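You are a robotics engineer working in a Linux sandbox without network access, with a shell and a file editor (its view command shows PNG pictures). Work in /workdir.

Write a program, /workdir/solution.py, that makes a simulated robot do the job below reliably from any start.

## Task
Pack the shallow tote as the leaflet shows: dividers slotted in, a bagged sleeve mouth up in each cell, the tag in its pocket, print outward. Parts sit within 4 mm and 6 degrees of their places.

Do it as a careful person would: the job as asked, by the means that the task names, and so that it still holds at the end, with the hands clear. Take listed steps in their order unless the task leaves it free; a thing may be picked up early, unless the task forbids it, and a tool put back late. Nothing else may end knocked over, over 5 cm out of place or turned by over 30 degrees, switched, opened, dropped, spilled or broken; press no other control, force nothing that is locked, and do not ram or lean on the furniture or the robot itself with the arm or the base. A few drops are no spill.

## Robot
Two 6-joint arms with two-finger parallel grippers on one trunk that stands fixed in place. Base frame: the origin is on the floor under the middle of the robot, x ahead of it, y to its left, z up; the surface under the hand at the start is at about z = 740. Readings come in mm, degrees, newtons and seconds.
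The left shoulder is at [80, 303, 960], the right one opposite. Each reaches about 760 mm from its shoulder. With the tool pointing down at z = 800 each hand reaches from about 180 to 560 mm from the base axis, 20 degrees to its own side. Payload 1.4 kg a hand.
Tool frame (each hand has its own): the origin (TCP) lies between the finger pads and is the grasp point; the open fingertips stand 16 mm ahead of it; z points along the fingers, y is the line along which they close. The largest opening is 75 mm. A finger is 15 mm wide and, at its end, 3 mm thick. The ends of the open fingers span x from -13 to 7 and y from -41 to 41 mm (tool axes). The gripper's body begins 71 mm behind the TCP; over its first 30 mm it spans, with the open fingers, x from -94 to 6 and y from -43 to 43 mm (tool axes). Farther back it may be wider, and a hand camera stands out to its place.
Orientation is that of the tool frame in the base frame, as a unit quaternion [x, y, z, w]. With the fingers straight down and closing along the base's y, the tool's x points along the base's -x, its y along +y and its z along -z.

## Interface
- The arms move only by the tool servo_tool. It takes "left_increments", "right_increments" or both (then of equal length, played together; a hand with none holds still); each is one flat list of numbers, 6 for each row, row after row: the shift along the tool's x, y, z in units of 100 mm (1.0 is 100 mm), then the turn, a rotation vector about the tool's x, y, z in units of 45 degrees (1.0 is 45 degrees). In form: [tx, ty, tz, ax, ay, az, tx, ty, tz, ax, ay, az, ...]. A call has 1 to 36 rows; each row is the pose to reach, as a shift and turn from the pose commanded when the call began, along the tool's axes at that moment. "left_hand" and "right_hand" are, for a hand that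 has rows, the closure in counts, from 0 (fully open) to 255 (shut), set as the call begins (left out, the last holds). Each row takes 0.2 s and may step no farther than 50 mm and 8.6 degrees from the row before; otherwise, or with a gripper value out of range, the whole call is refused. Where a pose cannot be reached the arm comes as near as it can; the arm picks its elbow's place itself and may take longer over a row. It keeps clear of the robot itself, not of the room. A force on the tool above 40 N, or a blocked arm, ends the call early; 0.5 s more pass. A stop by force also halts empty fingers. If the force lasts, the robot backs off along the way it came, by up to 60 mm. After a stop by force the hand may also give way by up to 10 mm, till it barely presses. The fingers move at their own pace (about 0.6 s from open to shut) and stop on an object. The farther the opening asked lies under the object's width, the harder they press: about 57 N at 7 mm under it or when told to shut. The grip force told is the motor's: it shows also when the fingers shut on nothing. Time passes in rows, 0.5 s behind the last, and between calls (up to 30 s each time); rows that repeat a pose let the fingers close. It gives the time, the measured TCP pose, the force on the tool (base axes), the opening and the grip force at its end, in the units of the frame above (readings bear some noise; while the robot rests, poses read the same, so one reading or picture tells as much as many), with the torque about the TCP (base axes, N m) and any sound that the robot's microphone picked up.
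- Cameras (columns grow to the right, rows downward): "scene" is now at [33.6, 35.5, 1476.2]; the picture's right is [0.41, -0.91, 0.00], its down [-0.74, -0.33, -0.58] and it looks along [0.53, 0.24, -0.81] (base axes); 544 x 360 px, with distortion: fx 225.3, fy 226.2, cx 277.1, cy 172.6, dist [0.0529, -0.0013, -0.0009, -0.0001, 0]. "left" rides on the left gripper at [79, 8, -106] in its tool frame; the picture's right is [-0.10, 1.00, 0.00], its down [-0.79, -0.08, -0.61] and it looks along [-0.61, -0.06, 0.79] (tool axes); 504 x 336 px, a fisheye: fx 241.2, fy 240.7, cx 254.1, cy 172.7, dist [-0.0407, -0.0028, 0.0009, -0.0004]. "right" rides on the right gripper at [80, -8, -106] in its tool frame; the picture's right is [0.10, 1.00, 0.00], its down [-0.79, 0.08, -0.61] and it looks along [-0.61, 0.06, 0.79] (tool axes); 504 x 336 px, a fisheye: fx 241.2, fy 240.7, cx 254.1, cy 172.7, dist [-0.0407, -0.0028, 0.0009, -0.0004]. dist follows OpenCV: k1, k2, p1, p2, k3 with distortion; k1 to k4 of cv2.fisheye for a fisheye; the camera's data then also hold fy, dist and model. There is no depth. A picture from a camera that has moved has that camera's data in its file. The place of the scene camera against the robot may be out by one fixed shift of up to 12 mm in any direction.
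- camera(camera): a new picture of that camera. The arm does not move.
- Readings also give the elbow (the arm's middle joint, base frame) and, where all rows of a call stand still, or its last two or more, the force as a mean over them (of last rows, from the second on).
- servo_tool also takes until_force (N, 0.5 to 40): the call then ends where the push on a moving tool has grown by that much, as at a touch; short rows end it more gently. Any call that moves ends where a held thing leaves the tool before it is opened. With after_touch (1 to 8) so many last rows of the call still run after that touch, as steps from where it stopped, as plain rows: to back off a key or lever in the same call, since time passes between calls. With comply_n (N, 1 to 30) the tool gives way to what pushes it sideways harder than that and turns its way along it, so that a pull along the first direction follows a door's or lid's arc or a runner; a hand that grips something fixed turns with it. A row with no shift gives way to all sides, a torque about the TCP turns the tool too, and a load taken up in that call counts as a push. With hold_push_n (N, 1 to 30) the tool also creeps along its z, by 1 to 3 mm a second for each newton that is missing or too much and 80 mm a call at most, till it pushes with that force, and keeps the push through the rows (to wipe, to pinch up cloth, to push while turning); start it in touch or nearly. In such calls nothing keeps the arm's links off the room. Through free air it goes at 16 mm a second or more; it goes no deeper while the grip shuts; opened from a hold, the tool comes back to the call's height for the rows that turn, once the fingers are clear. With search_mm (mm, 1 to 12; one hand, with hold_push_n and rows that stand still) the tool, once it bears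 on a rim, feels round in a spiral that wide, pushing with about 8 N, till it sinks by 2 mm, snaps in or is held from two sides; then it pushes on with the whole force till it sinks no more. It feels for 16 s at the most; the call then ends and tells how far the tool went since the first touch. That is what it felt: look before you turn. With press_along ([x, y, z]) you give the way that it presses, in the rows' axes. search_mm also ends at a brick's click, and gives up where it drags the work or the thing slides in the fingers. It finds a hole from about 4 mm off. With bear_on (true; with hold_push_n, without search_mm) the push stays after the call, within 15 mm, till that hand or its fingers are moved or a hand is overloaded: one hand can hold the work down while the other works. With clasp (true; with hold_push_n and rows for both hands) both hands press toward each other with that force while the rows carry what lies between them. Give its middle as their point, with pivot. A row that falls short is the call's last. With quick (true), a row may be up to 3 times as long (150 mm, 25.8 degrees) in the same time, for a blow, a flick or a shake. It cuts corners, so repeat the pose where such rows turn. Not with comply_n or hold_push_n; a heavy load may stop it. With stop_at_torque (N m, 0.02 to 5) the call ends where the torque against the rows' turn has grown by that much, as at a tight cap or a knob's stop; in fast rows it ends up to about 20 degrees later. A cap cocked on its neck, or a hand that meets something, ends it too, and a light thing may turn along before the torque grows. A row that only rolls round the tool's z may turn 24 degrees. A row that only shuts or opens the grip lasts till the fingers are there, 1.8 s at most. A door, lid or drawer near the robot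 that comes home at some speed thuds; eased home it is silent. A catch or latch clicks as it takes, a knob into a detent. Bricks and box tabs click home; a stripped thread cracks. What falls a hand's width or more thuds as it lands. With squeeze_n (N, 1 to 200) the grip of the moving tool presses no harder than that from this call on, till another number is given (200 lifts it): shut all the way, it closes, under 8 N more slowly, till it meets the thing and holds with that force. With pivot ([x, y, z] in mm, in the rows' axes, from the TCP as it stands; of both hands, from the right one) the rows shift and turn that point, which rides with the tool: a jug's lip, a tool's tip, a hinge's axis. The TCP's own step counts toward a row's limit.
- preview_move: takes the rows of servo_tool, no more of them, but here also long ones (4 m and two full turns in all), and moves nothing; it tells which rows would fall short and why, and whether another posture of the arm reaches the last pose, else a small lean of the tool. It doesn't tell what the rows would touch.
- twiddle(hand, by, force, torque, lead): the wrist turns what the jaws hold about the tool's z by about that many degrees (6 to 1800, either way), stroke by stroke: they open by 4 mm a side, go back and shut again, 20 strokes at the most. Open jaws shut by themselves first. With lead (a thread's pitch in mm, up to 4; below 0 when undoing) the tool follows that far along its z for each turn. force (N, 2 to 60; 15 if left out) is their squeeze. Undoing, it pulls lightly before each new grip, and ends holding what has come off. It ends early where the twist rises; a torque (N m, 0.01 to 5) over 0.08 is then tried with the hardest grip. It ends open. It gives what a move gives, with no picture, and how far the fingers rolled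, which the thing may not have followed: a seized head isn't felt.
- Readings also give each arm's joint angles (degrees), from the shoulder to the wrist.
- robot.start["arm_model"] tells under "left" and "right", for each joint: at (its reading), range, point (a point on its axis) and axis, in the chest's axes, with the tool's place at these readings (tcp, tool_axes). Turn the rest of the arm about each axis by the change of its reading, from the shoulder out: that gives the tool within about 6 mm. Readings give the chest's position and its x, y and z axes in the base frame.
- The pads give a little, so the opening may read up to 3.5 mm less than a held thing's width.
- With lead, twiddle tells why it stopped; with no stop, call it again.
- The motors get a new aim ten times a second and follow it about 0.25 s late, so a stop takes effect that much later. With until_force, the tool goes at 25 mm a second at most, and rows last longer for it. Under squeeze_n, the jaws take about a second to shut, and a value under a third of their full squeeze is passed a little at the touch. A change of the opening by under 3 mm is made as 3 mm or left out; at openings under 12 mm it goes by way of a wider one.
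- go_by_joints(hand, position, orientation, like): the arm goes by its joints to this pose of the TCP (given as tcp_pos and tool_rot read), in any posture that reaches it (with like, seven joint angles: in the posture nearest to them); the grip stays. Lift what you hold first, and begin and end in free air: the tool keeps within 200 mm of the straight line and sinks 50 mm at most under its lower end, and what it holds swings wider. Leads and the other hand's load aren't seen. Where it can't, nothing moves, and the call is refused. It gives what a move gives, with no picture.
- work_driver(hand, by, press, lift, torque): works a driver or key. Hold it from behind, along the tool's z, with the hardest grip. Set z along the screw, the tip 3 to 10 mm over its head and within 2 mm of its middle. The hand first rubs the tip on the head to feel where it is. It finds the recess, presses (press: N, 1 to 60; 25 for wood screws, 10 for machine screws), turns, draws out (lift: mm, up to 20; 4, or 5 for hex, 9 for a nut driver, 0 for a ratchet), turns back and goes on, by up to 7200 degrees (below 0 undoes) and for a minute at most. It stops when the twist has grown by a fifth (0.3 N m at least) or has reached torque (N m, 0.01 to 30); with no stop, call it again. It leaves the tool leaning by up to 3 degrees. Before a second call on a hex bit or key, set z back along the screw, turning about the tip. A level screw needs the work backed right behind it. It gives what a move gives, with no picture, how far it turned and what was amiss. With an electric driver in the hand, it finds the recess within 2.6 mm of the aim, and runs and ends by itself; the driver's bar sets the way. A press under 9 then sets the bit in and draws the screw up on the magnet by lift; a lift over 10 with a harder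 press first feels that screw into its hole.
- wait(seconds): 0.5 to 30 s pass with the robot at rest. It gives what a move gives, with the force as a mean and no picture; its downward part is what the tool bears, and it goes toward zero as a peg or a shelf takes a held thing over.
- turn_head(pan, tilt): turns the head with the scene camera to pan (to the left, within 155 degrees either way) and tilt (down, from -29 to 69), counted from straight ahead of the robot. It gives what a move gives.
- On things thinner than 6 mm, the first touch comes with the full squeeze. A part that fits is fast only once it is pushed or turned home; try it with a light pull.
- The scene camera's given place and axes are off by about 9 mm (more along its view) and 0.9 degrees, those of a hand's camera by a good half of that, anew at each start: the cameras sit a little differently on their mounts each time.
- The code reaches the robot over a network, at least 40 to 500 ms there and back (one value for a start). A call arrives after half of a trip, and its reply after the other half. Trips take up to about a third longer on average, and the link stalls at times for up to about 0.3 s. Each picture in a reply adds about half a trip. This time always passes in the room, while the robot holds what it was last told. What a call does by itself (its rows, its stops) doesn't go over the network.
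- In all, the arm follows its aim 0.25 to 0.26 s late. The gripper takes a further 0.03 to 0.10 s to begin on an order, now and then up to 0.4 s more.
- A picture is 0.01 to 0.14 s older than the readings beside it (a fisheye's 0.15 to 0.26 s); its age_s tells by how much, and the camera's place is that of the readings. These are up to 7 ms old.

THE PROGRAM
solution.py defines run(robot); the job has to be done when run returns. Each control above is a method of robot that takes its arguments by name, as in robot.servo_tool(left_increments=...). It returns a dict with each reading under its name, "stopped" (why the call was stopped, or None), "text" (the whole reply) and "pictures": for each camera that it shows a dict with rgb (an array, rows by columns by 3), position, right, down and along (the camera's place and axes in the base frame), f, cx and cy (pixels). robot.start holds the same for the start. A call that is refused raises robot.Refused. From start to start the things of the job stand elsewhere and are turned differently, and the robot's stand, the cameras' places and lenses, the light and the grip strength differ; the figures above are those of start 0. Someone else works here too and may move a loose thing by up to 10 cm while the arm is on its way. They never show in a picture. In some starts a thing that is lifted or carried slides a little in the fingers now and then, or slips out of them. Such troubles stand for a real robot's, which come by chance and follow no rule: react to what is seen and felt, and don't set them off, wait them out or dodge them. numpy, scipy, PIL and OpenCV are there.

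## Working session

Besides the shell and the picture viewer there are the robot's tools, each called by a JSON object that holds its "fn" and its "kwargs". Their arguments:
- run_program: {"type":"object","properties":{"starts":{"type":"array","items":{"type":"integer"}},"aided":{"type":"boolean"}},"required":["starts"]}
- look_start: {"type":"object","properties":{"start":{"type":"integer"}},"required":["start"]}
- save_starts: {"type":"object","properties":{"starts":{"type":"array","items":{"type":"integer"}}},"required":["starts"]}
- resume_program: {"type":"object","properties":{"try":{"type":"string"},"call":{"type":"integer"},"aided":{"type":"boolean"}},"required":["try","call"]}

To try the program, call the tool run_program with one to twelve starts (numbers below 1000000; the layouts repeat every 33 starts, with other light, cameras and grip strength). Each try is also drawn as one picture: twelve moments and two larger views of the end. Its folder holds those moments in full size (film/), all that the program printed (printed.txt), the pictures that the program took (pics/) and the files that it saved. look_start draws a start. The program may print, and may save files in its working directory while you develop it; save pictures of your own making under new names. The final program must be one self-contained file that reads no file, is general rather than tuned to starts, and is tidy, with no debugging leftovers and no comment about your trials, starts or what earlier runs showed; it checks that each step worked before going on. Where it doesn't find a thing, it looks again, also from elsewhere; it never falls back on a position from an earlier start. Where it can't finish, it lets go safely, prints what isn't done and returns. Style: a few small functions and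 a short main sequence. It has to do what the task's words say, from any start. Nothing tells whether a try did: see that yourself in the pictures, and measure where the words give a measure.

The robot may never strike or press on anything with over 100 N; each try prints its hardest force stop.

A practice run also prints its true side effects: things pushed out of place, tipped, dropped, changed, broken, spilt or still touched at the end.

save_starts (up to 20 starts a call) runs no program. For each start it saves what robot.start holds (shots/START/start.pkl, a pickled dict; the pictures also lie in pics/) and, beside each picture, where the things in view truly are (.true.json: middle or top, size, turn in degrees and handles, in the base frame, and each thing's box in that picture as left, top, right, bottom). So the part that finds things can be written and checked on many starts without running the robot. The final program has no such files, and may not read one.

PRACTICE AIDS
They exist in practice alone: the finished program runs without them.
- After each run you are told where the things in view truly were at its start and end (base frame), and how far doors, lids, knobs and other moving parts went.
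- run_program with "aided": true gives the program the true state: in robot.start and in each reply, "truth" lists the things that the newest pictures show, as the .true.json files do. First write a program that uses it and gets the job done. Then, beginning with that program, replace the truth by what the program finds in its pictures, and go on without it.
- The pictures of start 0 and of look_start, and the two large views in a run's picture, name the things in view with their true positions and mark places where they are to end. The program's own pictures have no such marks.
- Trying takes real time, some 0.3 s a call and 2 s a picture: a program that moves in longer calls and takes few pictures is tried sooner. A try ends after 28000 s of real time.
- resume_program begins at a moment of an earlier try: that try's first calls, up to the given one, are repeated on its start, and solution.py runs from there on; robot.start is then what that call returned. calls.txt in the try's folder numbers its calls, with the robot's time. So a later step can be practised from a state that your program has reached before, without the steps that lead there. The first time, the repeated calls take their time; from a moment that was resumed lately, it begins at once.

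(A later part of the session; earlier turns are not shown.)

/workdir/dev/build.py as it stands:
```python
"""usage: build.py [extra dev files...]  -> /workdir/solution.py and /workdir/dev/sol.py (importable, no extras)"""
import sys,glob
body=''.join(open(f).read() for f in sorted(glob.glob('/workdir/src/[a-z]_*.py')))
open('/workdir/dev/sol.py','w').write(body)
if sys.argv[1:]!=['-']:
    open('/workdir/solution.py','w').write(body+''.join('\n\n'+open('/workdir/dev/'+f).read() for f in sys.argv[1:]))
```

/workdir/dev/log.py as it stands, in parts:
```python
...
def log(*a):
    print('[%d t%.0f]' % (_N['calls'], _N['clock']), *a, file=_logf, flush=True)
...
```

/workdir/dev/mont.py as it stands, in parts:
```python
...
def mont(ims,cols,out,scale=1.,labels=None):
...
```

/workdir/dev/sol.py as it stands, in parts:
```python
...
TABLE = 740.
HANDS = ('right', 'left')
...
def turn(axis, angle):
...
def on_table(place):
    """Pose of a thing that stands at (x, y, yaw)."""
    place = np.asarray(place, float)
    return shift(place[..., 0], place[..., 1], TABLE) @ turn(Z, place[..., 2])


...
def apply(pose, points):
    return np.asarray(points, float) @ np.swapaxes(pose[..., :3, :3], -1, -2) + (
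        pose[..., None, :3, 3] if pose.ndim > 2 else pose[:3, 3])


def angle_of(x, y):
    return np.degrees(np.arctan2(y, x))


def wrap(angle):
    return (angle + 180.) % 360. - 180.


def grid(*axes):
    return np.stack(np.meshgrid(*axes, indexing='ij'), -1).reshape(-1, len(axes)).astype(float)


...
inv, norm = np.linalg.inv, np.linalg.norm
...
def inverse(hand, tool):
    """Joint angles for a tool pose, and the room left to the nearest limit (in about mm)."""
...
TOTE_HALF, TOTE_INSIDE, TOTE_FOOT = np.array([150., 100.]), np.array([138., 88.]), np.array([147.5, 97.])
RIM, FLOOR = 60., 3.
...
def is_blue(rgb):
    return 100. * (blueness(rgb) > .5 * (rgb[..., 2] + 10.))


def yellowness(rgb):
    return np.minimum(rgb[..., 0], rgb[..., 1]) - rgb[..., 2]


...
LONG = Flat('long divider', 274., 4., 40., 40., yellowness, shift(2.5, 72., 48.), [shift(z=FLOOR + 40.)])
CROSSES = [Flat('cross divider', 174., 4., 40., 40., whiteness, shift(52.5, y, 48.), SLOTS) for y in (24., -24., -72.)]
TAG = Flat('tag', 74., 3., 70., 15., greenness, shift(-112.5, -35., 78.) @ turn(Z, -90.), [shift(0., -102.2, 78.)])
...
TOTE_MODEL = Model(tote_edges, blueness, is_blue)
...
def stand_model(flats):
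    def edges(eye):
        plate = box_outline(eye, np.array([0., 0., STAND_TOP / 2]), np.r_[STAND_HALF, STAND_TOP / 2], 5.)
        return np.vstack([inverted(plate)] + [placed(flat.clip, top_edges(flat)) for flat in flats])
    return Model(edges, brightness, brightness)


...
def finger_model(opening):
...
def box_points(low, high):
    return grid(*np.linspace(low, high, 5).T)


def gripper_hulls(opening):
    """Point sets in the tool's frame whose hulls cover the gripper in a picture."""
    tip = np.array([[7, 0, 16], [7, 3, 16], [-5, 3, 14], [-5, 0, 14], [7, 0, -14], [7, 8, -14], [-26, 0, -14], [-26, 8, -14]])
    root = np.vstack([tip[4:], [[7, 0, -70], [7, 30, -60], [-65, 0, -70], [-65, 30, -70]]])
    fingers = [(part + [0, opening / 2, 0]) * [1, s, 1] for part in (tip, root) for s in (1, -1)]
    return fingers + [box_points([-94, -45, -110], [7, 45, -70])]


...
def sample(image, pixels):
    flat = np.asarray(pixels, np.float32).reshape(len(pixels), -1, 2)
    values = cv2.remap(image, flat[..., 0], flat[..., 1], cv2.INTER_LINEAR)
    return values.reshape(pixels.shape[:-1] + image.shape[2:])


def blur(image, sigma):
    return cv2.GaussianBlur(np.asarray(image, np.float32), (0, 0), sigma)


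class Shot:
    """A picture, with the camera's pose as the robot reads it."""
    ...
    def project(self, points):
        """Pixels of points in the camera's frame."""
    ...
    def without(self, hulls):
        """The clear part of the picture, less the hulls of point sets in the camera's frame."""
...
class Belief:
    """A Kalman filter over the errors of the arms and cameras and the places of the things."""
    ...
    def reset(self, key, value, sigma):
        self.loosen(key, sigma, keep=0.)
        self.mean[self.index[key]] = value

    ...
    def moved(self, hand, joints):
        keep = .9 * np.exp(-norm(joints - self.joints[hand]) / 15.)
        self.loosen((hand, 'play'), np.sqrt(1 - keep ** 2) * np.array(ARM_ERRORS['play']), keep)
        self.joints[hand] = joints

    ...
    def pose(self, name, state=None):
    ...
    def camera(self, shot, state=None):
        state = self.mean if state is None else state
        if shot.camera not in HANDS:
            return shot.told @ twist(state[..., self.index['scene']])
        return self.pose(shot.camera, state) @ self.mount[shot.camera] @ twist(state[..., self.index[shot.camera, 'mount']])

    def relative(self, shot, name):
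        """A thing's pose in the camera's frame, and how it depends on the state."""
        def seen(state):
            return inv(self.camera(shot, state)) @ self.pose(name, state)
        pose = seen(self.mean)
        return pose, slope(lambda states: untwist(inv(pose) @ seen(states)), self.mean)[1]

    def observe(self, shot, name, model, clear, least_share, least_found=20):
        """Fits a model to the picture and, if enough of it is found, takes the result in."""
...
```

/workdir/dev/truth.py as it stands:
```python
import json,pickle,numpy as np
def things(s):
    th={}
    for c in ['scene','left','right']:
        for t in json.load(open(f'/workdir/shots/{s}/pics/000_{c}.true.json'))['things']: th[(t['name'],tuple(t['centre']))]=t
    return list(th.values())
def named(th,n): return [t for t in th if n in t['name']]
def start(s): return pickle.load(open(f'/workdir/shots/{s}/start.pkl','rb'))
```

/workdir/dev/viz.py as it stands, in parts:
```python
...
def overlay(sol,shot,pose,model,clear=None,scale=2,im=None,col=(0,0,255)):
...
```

View /tmp/a.png

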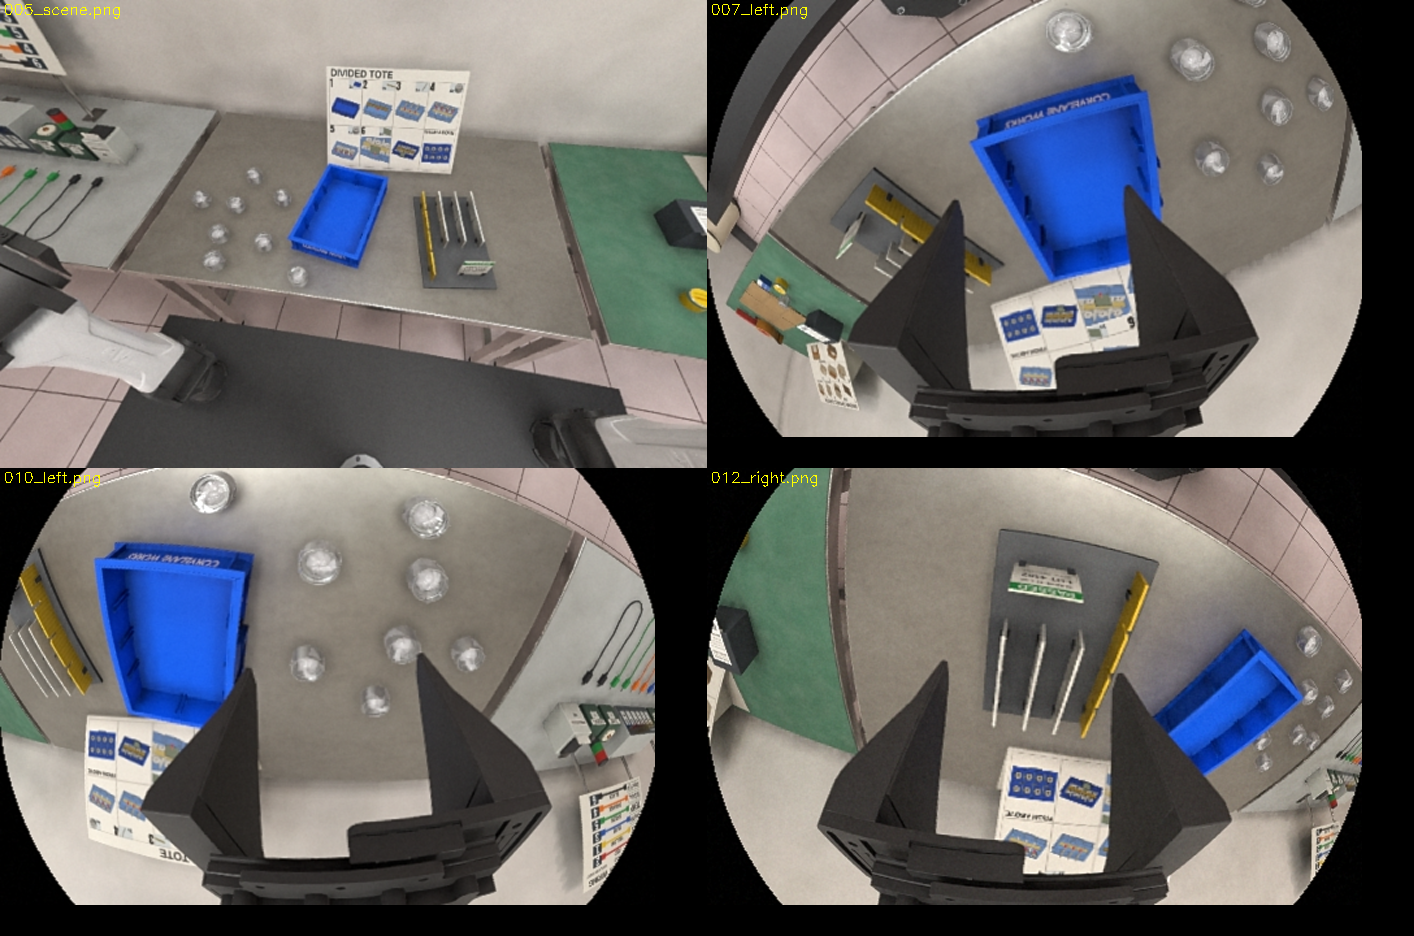

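{"fn": "run_program", "kwargs": {"starts": [2,4,8,12,14,19,22,23,27,32], "aided": true}}

```text
start 2: the program ran to its end; ended at 19 s after 10 calls; force stops 0; side effects: none; picture: runs/008_start2/film.png
truly, at the start (base frame, mm): shallow blue tote middle [509.0, 57.0, 770.0], turned -13.0 degrees; long divider middle [521.0, -133.0, 768.0], turned -6.0 degrees; cross divider middle [566.0, -186.0, 768.0], turned -6.0 degrees; cross divider middle [561.0, -234.0, 768.0], turned -6.0 degrees; cross divider middle [556.0, -281.0, 768.0], turned -6.0 degrees; green tote tag middle [396.0, -228.0, 783.0], turned -96.0 degrees; small bagged sleeve middle [425.0, 351.0, 755.0], turned -158.0 degrees; small bagged sleeve middle [614.0, 304.0, 755.0], turned -88.0 degrees; small bagged sleeve middle [442.0, 435.0, 755.0], turned 99.0 degrees; small bagged sleeve middle [488.0, 267.0, 755.0], turned 11.0 degrees; small bagged sleeve middle [476.0, 533.0, 755.0], turned 82.0 degrees; small bagged sleeve middle [668.0, 523.0, 755.0], turned 151.0 degrees; small bagged sleeve middle [702.0, 246.0, 755.0], turned 19.0 degrees; small bagged sleeve middle [566.0, 408.0, 755.0], turned -136.0 degrees; divider stand middle [511.0, -204.0, 753.0], turned -96.0 degrees
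truly, at the end (base frame, mm): shallow blue tote middle [509.0, 57.0, 770.0], turned -13.0 degrees; long divider middle [521.0, -133.0, 768.0], turned -6.0 degrees; cross divider middle [566.0, -186.0, 768.0], turned -6.0 degrees; cross divider middle [561.0, -234.0, 768.0], turned -6.0 degrees; cross divider middle [556.0, -281.0, 768.0], turned -6.0 degrees; green tote tag middle [396.0, -228.0, 783.0], turned -96.0 degrees; small bagged sleeve middle [425.0, 351.0, 755.0], turned -158.0 degrees; small bagged sleeve middle [614.0, 304.0, 755.0], turned -88.0 degrees; small bagged sleeve middle [442.0, 435.0, 755.0], turned 99.0 degrees; small bagged sleeve middle [488.0, 267.0, 755.0], turned 11.0 degrees; small bagged sleeve middle [476.0, 533.0, 755.0], turned 82.0 degrees; small bagged sleeve middle [668.0, 523.0, 755.0], turned 151.0 degrees; small bagged sleeve middle [702.0, 246.0, 755.0], turned 19.0 degrees; small bagged sleeve middle [566.0, 408.0, 755.0], turned -136.0 degrees; divider stand middle [511.0, -204.0, 753.0], turned -96.0 degrees
calls 10 shots 4 clock 19.0 real 13

start 4: the program ran to its end; ended at 25 s after 10 calls; force stops 0; side effects: none; picture: runs/008_start4/film.png
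truly, at the start (base frame, mm): shallow blue tote middle [408.0, 139.0, 770.0], turned -93.0 degrees; long divider middle [378.0, -92.0, 768.0], turned 14.0 degrees; cross divider middle [437.0, -127.0, 768.0], turned 14.0 degrees; cross divider middle [449.0, -173.0, 768.0], turned 14.0 degrees; cross divider middle [460.0, -220.0, 768.0], turned 14.0 degrees; green tote tag middle [291.0, -223.0, 783.0], turned -76.0 degrees; small bagged sleeve middle [250.0, 561.0, 755.0], turned -89.0 degrees; small bagged sleeve middle [455.0, 579.0, 755.0], turned 121.0 degrees; small bagged sleeve middle [373.0, 476.0, 755.0], turned 156.0 degrees; small bagged sleeve middle [251.0, 120.0, 755.0], turned -98.0 degrees; small bagged sleeve middle [552.0, 489.0, 755.0], turned -134.0 degrees; small bagged sleeve middle [297.0, 377.0, 755.0], turned -58.0 degrees; small bagged sleeve middle [464.0, 370.0, 755.0], turned 141.0 degrees; small bagged sleeve middle [551.0, 348.0, 755.0], turned -102.0 degrees; divider stand middle [392.0, -162.0, 753.0], turned -76.0 degrees; tote leaflet middle [723.0, 232.0, 873.0], turned -89.0 degrees
truly, at the end (base frame, mm): shallow blue tote middle [408.0, 139.0, 770.0], turned -93.0 degrees; long divider middle [378.0, -92.0, 768.0], turned 14.0 degrees; cross divider middle [437.0, -127.0, 768.0], turned 14.0 degrees; cross divider middle [449.0, -173.0, 768.0], turned 14.0 degrees; cross divider middle [460.0, -220.0, 768.0], turned 14.0 degrees; green tote tag middle [291.0, -223.0, 783.0], turned -76.0 degrees; small bagged sleeve middle [250.0, 561.0, 755.0], turned -89.0 degrees; small bagged sleeve middle [455.0, 579.0, 755.0], turned 121.0 degrees; small bagged sleeve middle [373.0, 476.0, 755.0], turned 156.0 degrees; small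 bagged sleeve middle [251.0, 120.0, 755.0], turned -98.0 degrees; small bagged sleeve middle [552.0, 489.0, 755.0], turned -134.0 degrees; small bagged sleeve middle [297.0, 377.0, 755.0], turned -58.0 degrees; small bagged sleeve middle [464.0, 370.0, 755.0], turned 141.0 degrees; small bagged sleeve middle [551.0, 348.0, 755.0], turned -102.0 degrees; divider stand middle [392.0, -162.0, 753.0], turned -76.0 degrees; tote leaflet middle [723.0, 232.0, 873.0], turned -89.0 degrees
calls 10 shots 4 clock 24.0 real 16

start 8: the program ran to its end; ended at 23 s after 10 calls; force stops 0; side effects: none; picture: runs/008_start8/film.png
truly, at the start (base frame, mm): shallow blue tote middle [401.0, 100.0, 770.0], turned -90.0 degrees; long divider middle [431.0, -128.0, 768.0], turned -13.0 degrees; cross divider middle [469.0, -186.0, 768.0], turned -13.0 degrees; cross divider middle [458.0, -233.0, 768.0], turned -13.0 degrees; cross divider middle [446.0, -280.0, 768.0], turned -13.0 degrees; green tote tag middle [294.0, -205.0, 783.0], turned -103.0 degrees; small bagged sleeve middle [268.0, 329.0, 755.0], turned -54.0 degrees; small bagged sleeve middle [248.0, 60.0, 755.0], turned 98.0 degrees; small bagged sleeve middle [408.0, 345.0, 755.0], turned -122.0 degrees; small bagged sleeve middle [546.0, 427.0, 755.0], turned 152.0 degrees; small bagged sleeve middle [335.0, 455.0, 755.0], turned -157.0 degrees; small bagged sleeve middle [535.0, 504.0, 755.0], turned -76.0 degrees; small bagged sleeve middle [544.0, 312.0, 755.0], turned -126.0 degrees; small bagged sleeve middle [252.0, 605.0, 755.0], turned -15.0 degrees; divider stand middle [412.0, -198.0, 753.0], turned -103.0 degrees
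truly, at the end (base frame, mm): shallow blue tote middle [401.0, 100.0, 770.0], turned -90.0 degrees; long divider middle [431.0, -128.0, 768.0], turned -13.0 degrees; cross divider middle [469.0, -186.0, 768.0], turned -13.0 degrees; cross divider middle [458.0, -233.0, 768.0], turned -13.0 degrees; cross divider middle [446.0, -280.0, 768.0], turned -13.0 degrees; green tote tag middle [294.0, -205.0, 783.0], turned -103.0 degrees; small bagged sleeve middle [268.0, 329.0, 755.0], turned -54.0 degrees; small bagged sleeve middle [248.0, 60.0, 755.0], turned 98.0 degrees; small bagged sleeve middle [408.0, 345.0, 755.0], turned -122.0 degrees; small bagged sleeve middle [546.0, 427.0, 755.0], turned 152.0 degrees; small bagged sleeve middle [335.0, 455.0, 755.0], turned -157.0 degrees; small bagged sleeve middle [535.0, 504.0, 755.0], turned -76.0 degrees; small bagged sleeve middle [544.0, 312.0, 755.0], turned -126.0 degrees; small bagged sleeve middle [252.0, 605.0, 755.0], turned -15.0 degrees; divider stand middle [412.0, -198.0, 753.0], turned -103.0 degrees
calls 10 shots 4 clock 22.9 real 16

start 12: the program ran to its end; ended at 21 s after 10 calls; force stops 0; side effects: none; picture: runs/008_start12/film.png
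truly, at the start (base frame, mm): shallow blue tote middle [469.0, 78.0, 770.0], turned -168.0 degrees; long divider middle [450.0, -128.0, 768.0], turned -11.0 degrees; cross divider middle [490.0, -185.0, 768.0], turned -11.0 degrees; cross divider middle [481.0, -232.0, 768.0], turned -11.0 degrees; cross divider middle [472.0, -279.0, 768.0], turned -11.0 degrees; green tote tag middle [317.0, -212.0, 783.0], turned -101.0 degrees; small bagged sleeve middle [358.0, 306.0, 755.0], turned 71.0 degrees; small bagged sleeve middle [553.0, 467.0, 755.0], turned -84.0 degrees; small bagged sleeve middle [397.0, 661.0, 755.0], turned -12.0 degrees; small bagged sleeve middle [292.0, 537.0, 755.0], turned -34.0 degrees; small bagged sleeve middle [424.0, 475.0, 755.0], turned 13.0 degrees; small bagged sleeve middle [549.0, 316.0, 755.0], turned 39.0 degrees; small bagged sleeve middle [274.0, 319.0, 755.0], turned 141.0 degrees; small bagged sleeve middle [442.0, 365.0, 755.0], turned 67.0 degrees; divider stand middle [434.0, -199.0, 753.0], turned -101.0 degrees; yellow grease tin middle [365.0, -695.0, 755.0], turned -100.0 degrees
truly, at the end (base frame, mm): shallow blue tote middle [469.0, 78.0, 770.0], turned -168.0 degrees; long divider middle [450.0, -128.0, 768.0], turned -11.0 degrees; cross divider middle [490.0, -185.0, 768.0], turned -11.0 degrees; cross divider middle [481.0, -232.0, 768.0], turned -11.0 degrees; cross divider middle [472.0, -279.0, 768.0], turned -11.0 degrees; green tote tag middle [317.0, -212.0, 783.0], turned -101.0 degrees; small bagged sleeve middle [358.0, 306.0, 755.0], turned 71.0 degrees; small bagged sleeve middle [553.0, 467.0, 755.0], turned -84.0 degrees; small bagged sleeve middle [397.0, 661.0, 755.0], turned -12.0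 degrees; small bagged sleeve middle [292.0, 537.0, 755.0], turned -34.0 degrees; small bagged sleeve middle [424.0, 475.0, 755.0], turned 13.0 degrees; small bagged sleeve middle [549.0, 316.0, 755.0], turned 39.0 degrees; small bagged sleeve middle [274.0, 319.0, 755.0], turned 141.0 degrees; small bagged sleeve middle [442.0, 365.0, 755.0], turned 67.0 degrees; divider stand middle [434.0, -199.0, 753.0], turned -101.0 degrees; tote leaflet middle [753.0, 242.0, 873.0], turned -90.0 degrees
calls 10 shots 4 clock 20.8 real 14

start 14: the program ran to its end; ended at 19 s after 10 calls; force stops 0; side effects: none; picture: runs/008_start14/film.png
truly, at the start (base frame, mm): shallow blue tote middle [535.0, -31.0, 770.0], turned 88.0 degrees; long divider middle [487.0, -279.0, 768.0], turned 21.0 degrees; cross divider middle [551.0, -306.0, 768.0], turned 21.0 degrees; cross divider middle [568.0, -351.0, 768.0], turned 21.0 degrees; cross divider middle [585.0, -396.0, 768.0], turned 21.0 degrees; green tote tag middle [418.0, -420.0, 783.0], turned -69.0 degrees; small bagged sleeve middle [366.0, 129.0, 755.0], turned 83.0 degrees; small bagged sleeve middle [440.0, 281.0, 755.0], turned 17.0 degrees; small bagged sleeve middle [634.0, 306.0, 755.0], turned 41.0 degrees; small bagged sleeve middle [353.0, -47.0, 755.0], turned -73.0 degrees; small bagged sleeve middle [685.0, 395.0, 755.0], turned -109.0 degrees; small bagged sleeve middle [526.0, 302.0, 755.0], turned -123.0 degrees; small bagged sleeve middle [399.0, 461.0, 755.0], turned -143.0 degrees; small bagged sleeve middle [449.0, 190.0, 755.0], turned 115.0 degrees; divider stand middle [511.0, -348.0, 753.0], turned -69.0 degrees
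truly, at the end (base frame, mm): shallow blue tote middle [535.0, -31.0, 770.0], turned 88.0 degrees; long divider middle [487.0, -279.0, 768.0], turned 21.0 degrees; cross divider middle [551.0, -306.0, 768.0], turned 21.0 degrees; cross divider middle [568.0, -351.0, 768.0], turned 21.0 degrees; cross divider middle [585.0, -396.0, 768.0], turned 21.0 degrees; green tote tag middle [418.0, -420.0, 783.0], turned -69.0 degrees; small bagged sleeve middle [366.0, 129.0, 755.0], turned 83.0 degrees; small bagged sleeve middle [440.0, 281.0, 755.0], turned 17.0 degrees; small bagged sleeve middle [634.0, 306.0, 755.0], turned 41.0 degrees; small bagged sleeve middle [353.0, -47.0, 755.0], turned -73.0 degrees; small bagged sleeve middle [685.0, 395.0, 755.0], turned -109.0 degrees; small bagged sleeve middle [526.0, 302.0, 755.0], turned -123.0 degrees; small bagged sleeve middle [399.0, 461.0, 755.0], turned -143.0 degrees; small bagged sleeve middle [449.0, 190.0, 755.0], turned 115.0 degrees; divider stand middle [511.0, -348.0, 753.0], turned -69.0 degrees
calls 10 shots 4 clock 19.2 real 14

start 19: the program ran to its end; ended at 19 s after 10 calls; force stops 0; side effects: none; picture: runs/008_start19/film.png
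truly, at the start (base frame, mm): shallow blue tote middle [342.0, 149.0, 770.0], turned 94.0 degrees; long divider middle [453.0, -122.0, 768.0], turned -3.0 degrees; cross divider middle [501.0, -173.0, 768.0], turned -3.0 degrees; cross divider middle [498.0, -221.0, 768.0], turned -3.0 degrees; cross divider middle [495.0, -269.0, 768.0], turned -3.0 degrees; green tote tag middle [333.0, -223.0, 783.0], turned -93.0 degrees; small bagged sleeve middle [423.0, 360.0, 755.0], turned 19.0 degrees; small bagged sleeve middle [309.0, 378.0, 755.0], turned -13.0 degrees; small bagged sleeve middle [521.0, 500.0, 755.0], turned 127.0 degrees; small bagged sleeve middle [265.0, 600.0, 755.0], turned 158.0 degrees; small bagged sleeve middle [427.0, 554.0, 755.0], turned -26.0 degrees; small bagged sleeve middle [296.0, 462.0, 755.0], turned -73.0 degrees; small bagged sleeve middle [557.0, 129.0, 755.0], turned -43.0 degrees; small bagged sleeve middle [621.0, 345.0, 755.0], turned -108.0 degrees; divider stand middle [447.0, -194.0, 753.0], turned -93.0 degrees; yellow grease tin middle [315.0, -745.0, 755.0], turned -100.0 degrees
truly, at the end (base frame, mm): shallow blue tote middle [342.0, 149.0, 770.0], turned 94.0 degrees; long divider middle [453.0, -122.0, 768.0], turned -3.0 degrees; cross divider middle [501.0, -173.0, 768.0], turned -3.0 degrees; cross divider middle [498.0, -221.0, 768.0], turned -3.0 degrees; cross divider middle [495.0, -269.0, 768.0], turned -3.0 degrees; green tote tag middle [333.0, -223.0, 783.0], turned -93.0 degrees; small bagged sleeve middle [423.0, 360.0, 755.0], turned 19.0 degrees; small bagged sleeve middle [309.0, 378.0, 755.0], turned -13.0 degrees; small bagged sleeve middle [521.0, 500.0, 755.0], turned 127.0 degrees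; small bagged sleeve middle [265.0, 600.0, 755.0], turned 158.0 degrees; small bagged sleeve middle [427.0, 554.0, 755.0], turned -26.0 degrees; small bagged sleeve middle [296.0, 462.0, 755.0], turned -73.0 degrees; small bagged sleeve middle [557.0, 129.0, 755.0], turned -43.0 degrees; small bagged sleeve middle [621.0, 345.0, 755.0], turned -108.0 degrees; divider stand middle [447.0, -194.0, 753.0], turned -93.0 degrees
calls 10 shots 4 clock 19.0 real 12

start 22: the program ran to its end; ended at 21 s after 10 calls; force stops 0; side effects: none; picture: runs/008_start22/film.png
truly, at the start (base frame, mm): shallow blue tote middle [545.0, 109.0, 770.0], turned -85.0 degrees; long divider middle [492.0, -175.0, 768.0], turned 27.0 degrees; cross divider middle [558.0, -195.0, 768.0], turned 27.0 degrees; cross divider middle [580.0, -238.0, 768.0], turned 27.0 degrees; cross divider middle [601.0, -280.0, 768.0], turned 27.0 degrees; green tote tag middle [437.0, -322.0, 783.0], turned -63.0 degrees; small bagged sleeve middle [655.0, 414.0, 755.0], turned 56.0 degrees; small bagged sleeve middle [429.0, 332.0, 755.0], turned -107.0 degrees; small bagged sleeve middle [298.0, 366.0, 755.0], turned -44.0 degrees; small bagged sleeve middle [717.0, 287.0, 755.0], turned -19.0 degrees; small bagged sleeve middle [633.0, 528.0, 755.0], turned -44.0 degrees; small bagged sleeve middle [343.0, 491.0, 755.0], turned 135.0 degrees; small bagged sleeve middle [362.0, 166.0, 755.0], turned 47.0 degrees; small bagged sleeve middle [338.0, 279.0, 755.0], turned -15.0 degrees; divider stand middle [522.0, -240.0, 753.0], turned -63.0 degrees; yellow grease tin middle [415.0, -745.0, 755.0], turned -100.0 degrees
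truly, at the end (base frame, mm): shallow blue tote middle [545.0, 109.0, 770.0], turned -85.0 degrees; long divider middle [492.0, -175.0, 768.0], turned 27.0 degrees; cross divider middle [558.0, -195.0, 768.0], turned 27.0 degrees; cross divider middle [580.0, -238.0, 768.0], turned 27.0 degrees; cross divider middle [601.0, -280.0, 768.0], turned 27.0 degrees; green tote tag middle [437.0, -322.0, 783.0], turned -63.0 degrees; small bagged sleeve middle [655.0, 414.0, 755.0], turned 56.0 degrees; small bagged sleeve middle [429.0, 332.0, 755.0], turned -107.0 degrees; small bagged sleeve middle [298.0, 366.0, 755.0], turned -44.0 degrees; small bagged sleeve middle [717.0, 287.0, 755.0], turned -19.0 degrees; small bagged sleeve middle [633.0, 528.0, 755.0], turned -44.0 degrees; small bagged sleeve middle [343.0, 491.0, 755.0], turned 135.0 degrees; small bagged sleeve middle [362.0, 166.0, 755.0], turned 47.0 degrees; small bagged sleeve middle [338.0, 279.0, 755.0], turned -15.0 degrees; divider stand middle [522.0, -240.0, 753.0], turned -63.0 degrees
calls 10 shots 4 clock 20.2 real 14

start 23: the program ran to its end; ended at 19 s after 10 calls; force stops 0; side effects: none; picture: runs/008_start23/film.png
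truly, at the start (base frame, mm): shallow blue tote middle [379.0, 154.0, 770.0], turned 179.0 degrees; long divider middle [462.0, -77.0, 768.0], turned -29.0 degrees; cross divider middle [483.0, -143.0, 768.0], turned -29.0 degrees; cross divider middle [460.0, -185.0, 768.0], turned -29.0 degrees; cross divider middle [437.0, -227.0, 768.0], turned -29.0 degrees; green tote tag middle [310.0, -116.0, 783.0], turned -119.0 degrees; small bagged sleeve middle [236.0, 405.0, 755.0], turned -13.0 degrees; small bagged sleeve middle [337.0, 346.0, 755.0], turned 135.0 degrees; small bagged sleeve middle [303.0, 636.0, 755.0], turned 55.0 degrees; small bagged sleeve middle [240.0, 307.0, 755.0], turned 9.0 degrees; small bagged sleeve middle [541.0, 314.0, 755.0], turned 113.0 degrees; small bagged sleeve middle [430.0, 394.0, 755.0], turned -15.0 degrees; small bagged sleeve middle [511.0, 407.0, 755.0], turned 31.0 degrees; small bagged sleeve middle [423.0, 476.0, 755.0], turned 66.0 degrees; divider stand middle [425.0, -139.0, 753.0], turned -119.0 degrees; yellow grease tin middle [315.0, -745.0, 755.0], turned -100.0 degrees
truly, at the end (base frame, mm): shallow blue tote middle [379.0, 154.0, 770.0], turned 179.0 degrees; long divider middle [462.0, -77.0, 768.0], turned -29.0 degrees; cross divider middle [483.0, -143.0, 768.0], turned -29.0 degrees; cross divider middle [460.0, -185.0, 768.0], turned -29.0 degrees; cross divider middle [437.0, -227.0, 768.0], turned -29.0 degrees; green tote tag middle [310.0, -116.0, 783.0], turned -119.0 degrees; small bagged sleeve middle [236.0, 405.0, 755.0], turned -13.0 degrees; small bagged sleeve middle [337.0, 346.0, 755.0], turned 135.0 degrees; small bagged sleeve middle [303.0, 636.0, 755.0], turned 55.0 degrees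; small bagged sleeve middle [240.0, 307.0, 755.0], turned 9.0 degrees; small bagged sleeve middle [541.0, 314.0, 755.0], turned 113.0 degrees; small bagged sleeve middle [430.0, 394.0, 755.0], turned -15.0 degrees; small bagged sleeve middle [511.0, 407.0, 755.0], turned 31.0 degrees; small bagged sleeve middle [423.0, 476.0, 755.0], turned 66.0 degrees; divider stand middle [425.0, -139.0, 753.0], turned -119.0 degrees
calls 10 shots 4 clock 18.5 real 12

start 27: the program ran to its end; ended at 20 s after 10 calls; force stops 0; side effects: none; picture: runs/008_start27/film.png
truly, at the start (base frame, mm): shallow blue tote middle [496.0, 30.0, 770.0], turned 117.0 degrees; long divider middle [483.0, -218.0, 768.0], turned -5.0 degrees; cross divider middle [528.0, -270.0, 768.0], turned -5.0 degrees; cross divider middle [524.0, -318.0, 768.0], turned -5.0 degrees; cross divider middle [519.0, -366.0, 768.0], turned -5.0 degrees; green tote tag middle [358.0, -314.0, 783.0], turned -95.0 degrees; small bagged sleeve middle [484.0, 588.0, 755.0], turned -108.0 degrees; small bagged sleeve middle [440.0, 387.0, 755.0], turned 162.0 degrees; small bagged sleeve middle [504.0, 298.0, 755.0], turned -9.0 degrees; small bagged sleeve middle [316.0, 411.0, 755.0], turned -19.0 degrees; small bagged sleeve middle [714.0, 460.0, 755.0], turned 37.0 degrees; small bagged sleeve middle [629.0, 398.0, 755.0], turned 140.0 degrees; small bagged sleeve middle [631.0, 277.0, 755.0], turned 166.0 degrees; small bagged sleeve middle [390.0, 520.0, 755.0], turned -149.0 degrees; divider stand middle [474.0, -289.0, 753.0], turned -95.0 degrees
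truly, at the end (base frame, mm): shallow blue tote middle [496.0, 30.0, 770.0], turned 117.0 degrees; long divider middle [483.0, -218.0, 768.0], turned -5.0 degrees; cross divider middle [528.0, -270.0, 768.0], turned -5.0 degrees; cross divider middle [524.0, -318.0, 768.0], turned -5.0 degrees; cross divider middle [519.0, -366.0, 768.0], turned -5.0 degrees; green tote tag middle [358.0, -314.0, 783.0], turned -95.0 degrees; small bagged sleeve middle [484.0, 588.0, 755.0], turned -108.0 degrees; small bagged sleeve middle [440.0, 387.0, 755.0], turned 162.0 degrees; small bagged sleeve middle [504.0, 298.0, 755.0], turned -9.0 degrees; small bagged sleeve middle [316.0, 411.0, 755.0], turned -19.0 degrees; small bagged sleeve middle [714.0, 460.0, 755.0], turned 37.0 degrees; small bagged sleeve middle [629.0, 398.0, 755.0], turned 140.0 degrees; small bagged sleeve middle [631.0, 277.0, 755.0], turned 166.0 degrees; small bagged sleeve middle [390.0, 520.0, 755.0], turned -149.0 degrees; divider stand middle [474.0, -289.0, 753.0], turned -95.0 degrees
calls 10 shots 4 clock 19.6 real 12

start 32: the program ran to its end; ended at 20 s after 10 calls; force stops 0; side effects: none; picture: runs/008_start32/film.png
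truly, at the start (base frame, mm): shallow blue tote middle [565.0, 29.0, 770.0], turned -102.0 degrees; long divider middle [528.0, -223.0, 768.0], turned 5.0 degrees; cross divider middle [582.0, -267.0, 768.0], turned 5.0 degrees; cross divider middle [586.0, -315.0, 768.0], turned 5.0 degrees; cross divider middle [589.0, -363.0, 768.0], turned 5.0 degrees; green tote tag middle [422.0, -339.0, 783.0], turned -85.0 degrees; small bagged sleeve middle [528.0, 280.0, 755.0], turned -29.0 degrees; small bagged sleeve middle [382.0, 377.0, 755.0], turned -49.0 degrees; small bagged sleeve middle [434.0, 554.0, 755.0], turned 116.0 degrees; small bagged sleeve middle [634.0, 256.0, 755.0], turned 160.0 degrees; small bagged sleeve middle [452.0, 272.0, 755.0], turned -87.0 degrees; small bagged sleeve middle [665.0, 534.0, 755.0], turned -64.0 degrees; small bagged sleeve middle [383.0, 181.0, 755.0], turned -34.0 degrees; small bagged sleeve middle [552.0, 423.0, 755.0], turned -93.0 degrees; divider stand middle [531.0, -295.0, 753.0], turned -85.0 degrees
truly, at the end (base frame, mm): shallow blue tote middle [565.0, 29.0, 770.0], turned -102.0 degrees; long divider middle [528.0, -223.0, 768.0], turned 5.0 degrees; cross divider middle [582.0, -267.0, 768.0], turned 5.0 degrees; cross divider middle [586.0, -315.0, 768.0], turned 5.0 degrees; cross divider middle [589.0, -363.0, 768.0], turned 5.0 degrees; green tote tag middle [422.0, -339.0, 783.0], turned -85.0 degrees; small bagged sleeve middle [528.0, 280.0, 755.0], turned -29.0 degrees; small bagged sleeve middle [382.0, 377.0, 755.0], turned -49.0 degrees; small bagged sleeve middle [434.0, 554.0, 755.0], turned 116.0 degrees; small bagged sleeve middle [634.0, 256.0, 755.0], turned 160.0 degrees; small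 bagged sleeve middle [452.0, 272.0, 755.0], turned -87.0 degrees; small bagged sleeve middle [665.0, 534.0, 755.0], turned -64.0 degrees; small bagged sleeve middle [383.0, 181.0, 755.0], turned -34.0 degrees; small bagged sleeve middle [552.0, 423.0, 755.0], turned -93.0 degrees; divider stand middle [531.0, -295.0, 753.0], turned -85.0 degrees
calls 10 shots 4 clock 20.3 real 13
```

```bash
cd /workdir; cat > dev/data.py <<'EOF'
import pickle,glob,re,numpy as np
L=pickle.load(open('/workdir/dev/layouts.pkl','rb'))
def shots(run): return [pickle.load(open(f,'rb')) for f in sorted(glob.glob(run+'/shot*.pkl'))]
def number(run): return int(re.findall(r'start(\d+)',run)[0])
SURVEYS=sorted(glob.glob('/workdir/runs/00[78]_start*'))
EOF
cat > src/e_find.py <<'EOF'


# ---------------------------------------------------------------- finding things afresh

MAP_X, MAP_Y, MAP_STEP = np.arange(130., 830., 2.), np.arange(-640., 800., 2.), 2.
MAP = grid(MAP_X, MAP_Y).reshape(len(MAP_X), len(MAP_Y), 2)


def top_view(shot, camera, clear, height):
    """The picture and its clear part, redrawn on a level map at this height over the table."""
    points = np.concatenate([MAP, np.full(MAP.shape[:2] + (1,), TABLE + height)], -1)
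    pixels = shot.project(apply(inv(camera), points))
    return sample(shot.rgb, pixels), sample(clear, pixels) > .99


def blob_places(mask, length, width):
    """(x, y, yaw) of the blobs in a map, the one most like a given rectangle first."""
    mask = cv2.morphologyEx(mask.astype(np.uint8), cv2.MORPH_CLOSE, np.ones((5, 5), np.uint8))
    blobs = []
    for contour in cv2.findContours(mask, cv2.RETR_EXTERNAL, cv2.CHAIN_APPROX_SIMPLE)[0]:
        corners = cv2.boxPoints(cv2.minAreaRect(contour))[:, ::-1] * MAP_STEP + MAP[0, 0]
        short, long = sorted(np.diff(corners[:3], axis=0), key=norm)
        misfit = abs(norm(long) - length) + abs(norm(short) - width)
        if misfit < length / 2:
            blobs.append((misfit, [*corners.mean(0), angle_of(*long)]))
    return [np.array(place) for _, place in sorted(blobs)]


def tote_guesses(shot, camera):
    rgb, clear = top_view(shot, camera, shot.clear, .75 * RIM)
    return blob_places(clear & (is_blue(rgb) > 0), 315., 215.)[:2]


def stand_guesses(shot, camera):
    """Where the stand may be, going by the yellow divider in it."""
    rgb, clear = top_view(shot, camera, shot.clear, 40.)
    places = blob_places(clear & (yellowness(rgb) > .3 * rgb[..., 0] + 8.), LONG.length, 20.)[:3]
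    return [np.r_[(on_table(place + [0, 0, flip]) @ inv(LONG.clip))[:2, 3], place[2] + flip] for place in places for flip in (0, 180)]


def disc(radius):
    reach = np.arange(-int(radius / MAP_STEP), int(radius / MAP_STEP) + 1) * MAP_STEP
    inside = (np.hypot(reach, reach[:, None]) <= radius).astype(np.float32)
    return inside / inside.sum()


def sleeve_spots(shot, camera, clear):
    """(x, y, strength) of the small grey spots that stand out from plain table, the strongest first."""
    rgb, clear = top_view(shot, camera, clear, 12.)
    grey = np.log(rgb.mean(-1) + 20.)
    relief = abs(blur(grey, 1.) - cv2.medianBlur((grey * 44.).astype(np.uint8), 41) / 44. - .011).astype(np.float32)
    strength = cv2.filter2D(np.minimum(relief, .3) * clear, -1, disc(22.))
    colour = cv2.filter2D(np.ptp(rgb / (np.median(rgb[clear], 0) + 1.), axis=-1), -1, disc(22.))
    ring = turn(Z, np.arange(0., 360., 15.))[:, :2, 0] * 46. / MAP_STEP
    spots = []
    for cell in np.argwhere((strength == cv2.dilate(strength, np.ones((21, 21), np.uint8))) & clear & (colour < .3)):
        around = np.percentile(sample(relief, (cell + ring)[:, ::-1]), 70)
        spots.append([*MAP[tuple(cell)], strength[tuple(cell)] - 2 * around])
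    spots = np.array(spots).reshape(-1, 3)
    return spots[np.argsort(-spots[:, 2])]


def pocket_evidence(shot, pose, clear):
    """Blue just outside the tote's outline on its -y side, less that on its +y side, in pixels."""
    outline = [box_points([*-TOTE_HALF, RIM - 6], [*TOTE_HALF, RIM]), box_points([*-TOTE_FOOT, 0.], [*TOTE_FOOT, RIM])]
    eye, evidence = inv(pose)[:3, 3], 0.
    for side in (-1, 1):
        points = grid(np.arange(-38., 39., 2.), [107. * side], np.arange(8., 52., 2.))
        rays = points + (eye - points) * np.linspace(-.4, .6, 200)[:, None, None]
        behind = ((abs(rays[..., :2]) < TOTE_HALF + 1.5).all(-1) & (rays[..., Z] > -1.5) & (rays[..., Z] < RIM + 1.5)).any(0)
        pixels = shot.project(apply(pose, points))
        seen = ~behind & (sample(clear, pixels) > .99)
        evidence -= side * (seen * (sample(is_blue(shot.rgb).astype(np.float32), pixels) / 50. - 1.)).sum()
    return evidence
EOF
python dev/build.py -; cat > /tmp/v2.py <<'EOF'
import sys,pickle,glob,time,copy; sys.path[:0]=['/workdir/dev']
import sol; from sol import *
import truth,viz,data; from mont import mont
np.set_printoptions(precision=1,suppress=True,linewidth=200)
of=sol.fit_edges; last=[None]
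def fe(*a):
    last[0]=of(*a); return last[0]
sol.fit_edges=fe
def note(): return f'{last[0].found}/{last[0].share:.2f}'
ims=[]
for run in data.SURVEYS:
    s=data.number(run); st=truth.start(s); b=Belief(st); lay=data.L[s]
    for h in HANDS:
        sh=Shot(h,st['pictures'][h]); b.observe(sh,h,finger_model(75),sh.clear,.5)
    S=[Shot(c,p) for c,p,_ in data.shots(run)]; sc=S[0]; o=f'{s}: '
    SM=stand_model([LONG,*CROSSES,TAG])
    for name,model,g in (('tote',TOTE_MODEL,tote_guesses),('stand',SM,stand_guesses)):
        G=g(sc,b.camera(sc)); sh=[]
        for x in G:
            c=copy.deepcopy(b); c.reset(name,x,[12,12,4]); c.observe(sc,name,model,sc.clear,0); sh.append(last[0].share)
        x=G[np.argmax(sh)]; b.reset(name,x,[12,12,4]); b.observe(sc,name,model,sc.clear,.4); e=b[name]-x
        o+=f'{name} {np.array(sh)*100} {e} '
    ev=[]
    for sh in S[1:]:
        h=sh.camera; b.moved(h,inverse(h,sh.told@inv(b.mount[h]))[0])
        clear=sh.without([apply(inv(b.camera(sh))@b.pose(h),p) for p in gripper_hulls(75)])
        b.observe(sh,'tote',TOTE_MODEL,clear,.5); o+=' T'+note()
        ev.append(pocket_evidence(sh,b.relative(sh,'tote')[0],clear))
        if h=='right':
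            b.observe(sh,'stand',SM,clear,.4); o+=' S'+note()
            im=viz.overlay(sol,sh,b.relative(sh,'stand')[0],SM,clear,1); viz.overlay(sol,sh,b.relative(sh,'tote')[0],TOTE_MODEL,scale=1,im=im); ims.append(im)
    e=b['tote']-lay['tote']; e[2]=wrap(e[2]); e2=b['stand']-lay['stand']; e2[2]=wrap(e2[2])
    print(o,'\n    err',e,e2,'pocket',np.array(ev))
    for sh in (sc,S[2]):
        if sh is not sc:
            b.moved('left',inverse('left',sh.told@inv(b.mount['left']))[0]);clear=sh.without([apply(inv(b.camera(sh))@b.pose('left'),p) for p in gripper_hulls(75)])
        else: clear=sh.clear
        sp=sleeve_spots(sh,b.camera(sh),clear)[:14]; d=norm(sp[:,None,:2]-lay['sleeves'],axis=-1).min(1)
        print('   ',' '.join(f'{100*p[2]:.0f}:{x:.0f}' if x<25 else f'[{100*p[2]:.0f} {p[0]:.0f},{p[1]:.0f}]' for p,x in zip(sp,d) if x<25 or p[2]>.02))
mont(ims,4,'/tmp/a.png')
EOF
time python /tmp/v2.py
```

```text
0: tote [64.7] [ 3.6 -1.1  0.2] stand [64.4 15.6] [ 0.9  0.2 -0.5]  T197/0.84 T194/0.87 T113/0.70 S489/0.84 
    err [-6.4  3.5  0.1] [-5.   0.4 -0. ] pocket [ -68.2 -250.3    0. ]
    [22 790,706] [21 166,768] [19 164,-500] [18 584,706] [18 504,-504] 18:11 18:14 [18 472,706] 17:13 16:16 16:6 16:17 [16 158,496] 14:12
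    [18 534,706] 17:10 [17 756,-474] [16 590,706] [16 328,702] 16:6 15:14 15:15 14:5 [11 402,702] [11 828,-70] [6 390,-96] 6:10 6:9
12: tote [82.2] [-4.4  3.1 -0.1] stand [20.7 93.6] [-1.9  5.6 -0.3]  T197/0.86 T195/0.87 T148/0.69 S425/0.75 
    err [  -6.8    4.7 -179.6] [-6.6  3.8  0.5] pocket [ 70.  -35.7 -78. ]
    [25 828,416] [21 794,758] [21 266,764] [21 828,516] 21:16 [18 528,756] [18 742,758] [17 644,758] 17:17 16:15 [15 202,-498] 14:16 14:12 14:11
    [19 626,756] [18 576,756] [17 526,754] 16:14 [16 822,-438] 16:11 15:18 14:16 [14 464,754] [14 748,-436] 14:10 [13 216,662] [11 284,752] [11 678,-434]
14: tote [75.2] [11.3 -0.4  0.2] stand [78.9 26.9] [-2.5  1.  -0. ]  T143/0.69 T164/0.66 T147/0.77 S451/0.85 
    err [ 7.  -7.2 -0.6] [ 0.5 -6.6 -1.1] pocket [39. 78. 78.]
    [23 828,-630] [22 798,596] [18 602,598] 18:19 [18 520,-612] 17:22 [17 698,-616] 17:22 [17 470,-610] [17 536,598] [15 726,598] [15 212,798] 15:22 15:18
    [21 828,-208] 20:15 17:9 [17 540,604] [17 504,604] [17 344,608] [17 712,390] 16:16 15:16 15:22 [12 828,2] [11 800,-588] [10 664,302] [9 828,-82]
19: tote [77.9] [-2.   3.7 -0.2] stand [20.7 87.1] [ 1.5  3.8 -0.5]  T178/0.72 T144/0.74 T131/0.58 S368/0.64 
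    err [-16.5   2.2   1. ] [-12.6   3.2   0.7] pocket [594.   0. 789.]
    [24 152,-526] [20 244,616] [20 140,508] 19:22 [19 674,710] [19 590,708] 18:21 [18 670,-498] [16 452,-500] [16 498,708] 16:16 [16 208,706] 16:21 [15 788,256]
    [21 240,610] 19:20 [18 530,704] [18 590,700] 17:13 [16 472,702] 15:7 [13 230,698] [13 752,-476] [10 338,700] [7 558,-106] 6:20 [6 828,-366] [6 714,-474]
2: tote [67.3] [9.9 1.6 0.2] stand [21.4 85.8] [ 0.6  4.5 -0.8]  T196/0.83 T200/0.75 T72/0.60 S307/0.51 
    err [   4.2    3.7 -179.8] [5.1 3.3 0.8] pocket [-858. -234.    0.]
    [26 184,798] [22 164,496] [19 826,666] [18 130,-422] 18:20 16:5 [16 556,664] [15 352,662] 14:16 [14 696,666] 14:19 [13 174,-498] [13 316,-436] [12 792,-544]
    16:10 15:15 15:9 15:8 13:10 [12 356,660] [12 522,662] [12 572,664] [10 828,-192] [8 778,-522] 8:12 [5 776,120] [4 330,280] [4 828,36]
22: tote [67.] [21.4  5.3 -0.4] stand [64.2 25.4] [-1.7  3.  -0.6]  T171/0.80 T155/0.68 T107/0.66 S436/0.75 
    err [ -10.1   -4.6 -179.6] [-10.8  -6.7   0. ] pocket [-32.3 -62.4 -38.7]
    [23 828,700] [20 450,704] [19 762,702] [19 648,704] [18 510,704] [18 500,-510] [18 594,702] [17 170,768] 17:5 16:10 16:5 [15 302,-516] 14:2 14:8
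    [20 828,-274] [18 562,696] 17:5 [17 462,694] 14:5 14:10 14:11 [11 738,-488] [11 328,690] 7:21 [7 660,-486] [6 802,-98] [5 274,34] 4:5
23: tote [76.7] [ 1.8 -1.3 -0.1] stand [12.  79.6] [ 2.4  1.8 -0.1]  T199/0.78 T155/0.84 T181/0.62 S233/0.41 
    err [-1.8 -1.3 -1. ] [-5.2 -2.5  0. ] pocket [-230.8   23.7    0. ]
    [22 828,314] 19:12 [19 698,700] [18 828,204] 17:12 [17 166,500] [17 828,418] 16:15 [16 170,768] [16 560,702] 16:10 [16 326,-110] 14:9 [14 702,-512]
    [17 508,696] [17 662,692] 16:9 [16 562,698] 16:9 15:11 12:13 [11 656,-484] [11 690,-484] 10:10 8:17 [8 760,-488] [6 630,148] [5 828,-180]
27: tote [73.3] [-3.9  4.4 -0.1] stand [17.7 78.9] [ 3.6 -0.7  0.3]  T166/0.73 T176/0.66 T143/0.76 S505/0.92 
    err [ 7.1  4.  -0.1] [ 5.2  3.  -0.3] pocket [858. 858.   0.]
    [19 788,658] [19 592,658] [18 660,660] 17:20 16:18 [16 166,498] [15 172,-498] [15 798,-554] 15:21 [14 300,-552] [14 730,-552] [14 172,752] 14:17 [13 512,-550]
    [18 600,658] 17:16 17:18 [16 794,-536] 16:17 [16 800,-288] [15 740,472] 14:20 [14 734,-532] 13:16 [13 334,658] [13 272,610] [12 828,-166] [12 828,-206]
32: tote [67.5] [-2.9 -8.2  0.9] stand [76.6 18.1] [-0.4  0.5  0.4]  T118/0.69 T164/0.63 T120/0.78 S410/0.88 
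    err [  0.4  -3.  179.9] [-0.2 -4.5 -0.4] pocket [  0.    0.  -90.7]
    [22 828,648] [19 534,650] [18 718,650] [17 622,650] 17:9 17:12 [17 166,-512] [16 166,494] [16 776,-558] 16:10 16:7 15:11 14:8 [14 358,-564]
    18:10 17:13 16:12 [16 514,658] 16:13 15:7 [15 812,-536] [15 562,660] [13 768,-536] [12 372,660] 11:9 [11 312,94] [9 792,294] 6:22
4: tote [67.2] [ 5.9 -0.1 -0.1] stand [76.4 19.2] [0.4 1.8 0.3]  T219/0.76 T210/0.81 T168/0.63 S49/0.09 
    err [ -2.5  -3.  179.5] [-3.5 -1.8 -0.4] pocket [ 59.3 151.4   7.4]
    [18 162,-516] [18 164,498] [18 748,752] [17 522,750] [16 792,494] 16:9 16:4 16:10 14:7 [14 166,-640] 14:10 [14 260,-114] [13 710,750] [13 230,756]
    [19 614,744] [16 750,-434] 16:7 [16 684,-432] 15:6 [15 524,744] 13:10 [12 626,-430] [9 688,744] 9:8 8:21 [5 790,306] [5 288,748] 5:11Traceback (most recent call last):
  File "/tmp/v2.py", line 21, in <module>
    x=G[np.argmax(sh)]; b.reset(name,x,[12,12,4]); b.observe(sc,name,model,sc.clear,.4); e=b[name]-x
        ~~~~~~~~~^^^^
    return _wrapfunc(a, 'argmax', axis=axis, out=out, **kwds)
    return _wrapit(obj, method, *args, **kwds)
    result = getattr(arr, method)(*args, **kwds)
ValueError: attempt to get argmax of an empty sequence

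real	0m7.641s
user	0m13.605s
sys	0m0.487s
```

```bash
cd /workdir; sed -i 's/^for run in data.SURVEYS:/for run in data.SURVEYS[:-1]:/' /tmp/v2.py; python /tmp/v2.py >/dev/null; python - <<'EOF'
import cv2,sys
sys.path.insert(0,'/workdir/dev')
a=cv2.imread('/tmp/a.png'); b=cv2.imread('/workdir/runs/008_start8/pics/005_scene.png'); a[672:1008,1008:1512]=b[:336,20:524]; cv2.imwrite('/tmp/a.png',a)
EOF
```

```text
(no output)
```

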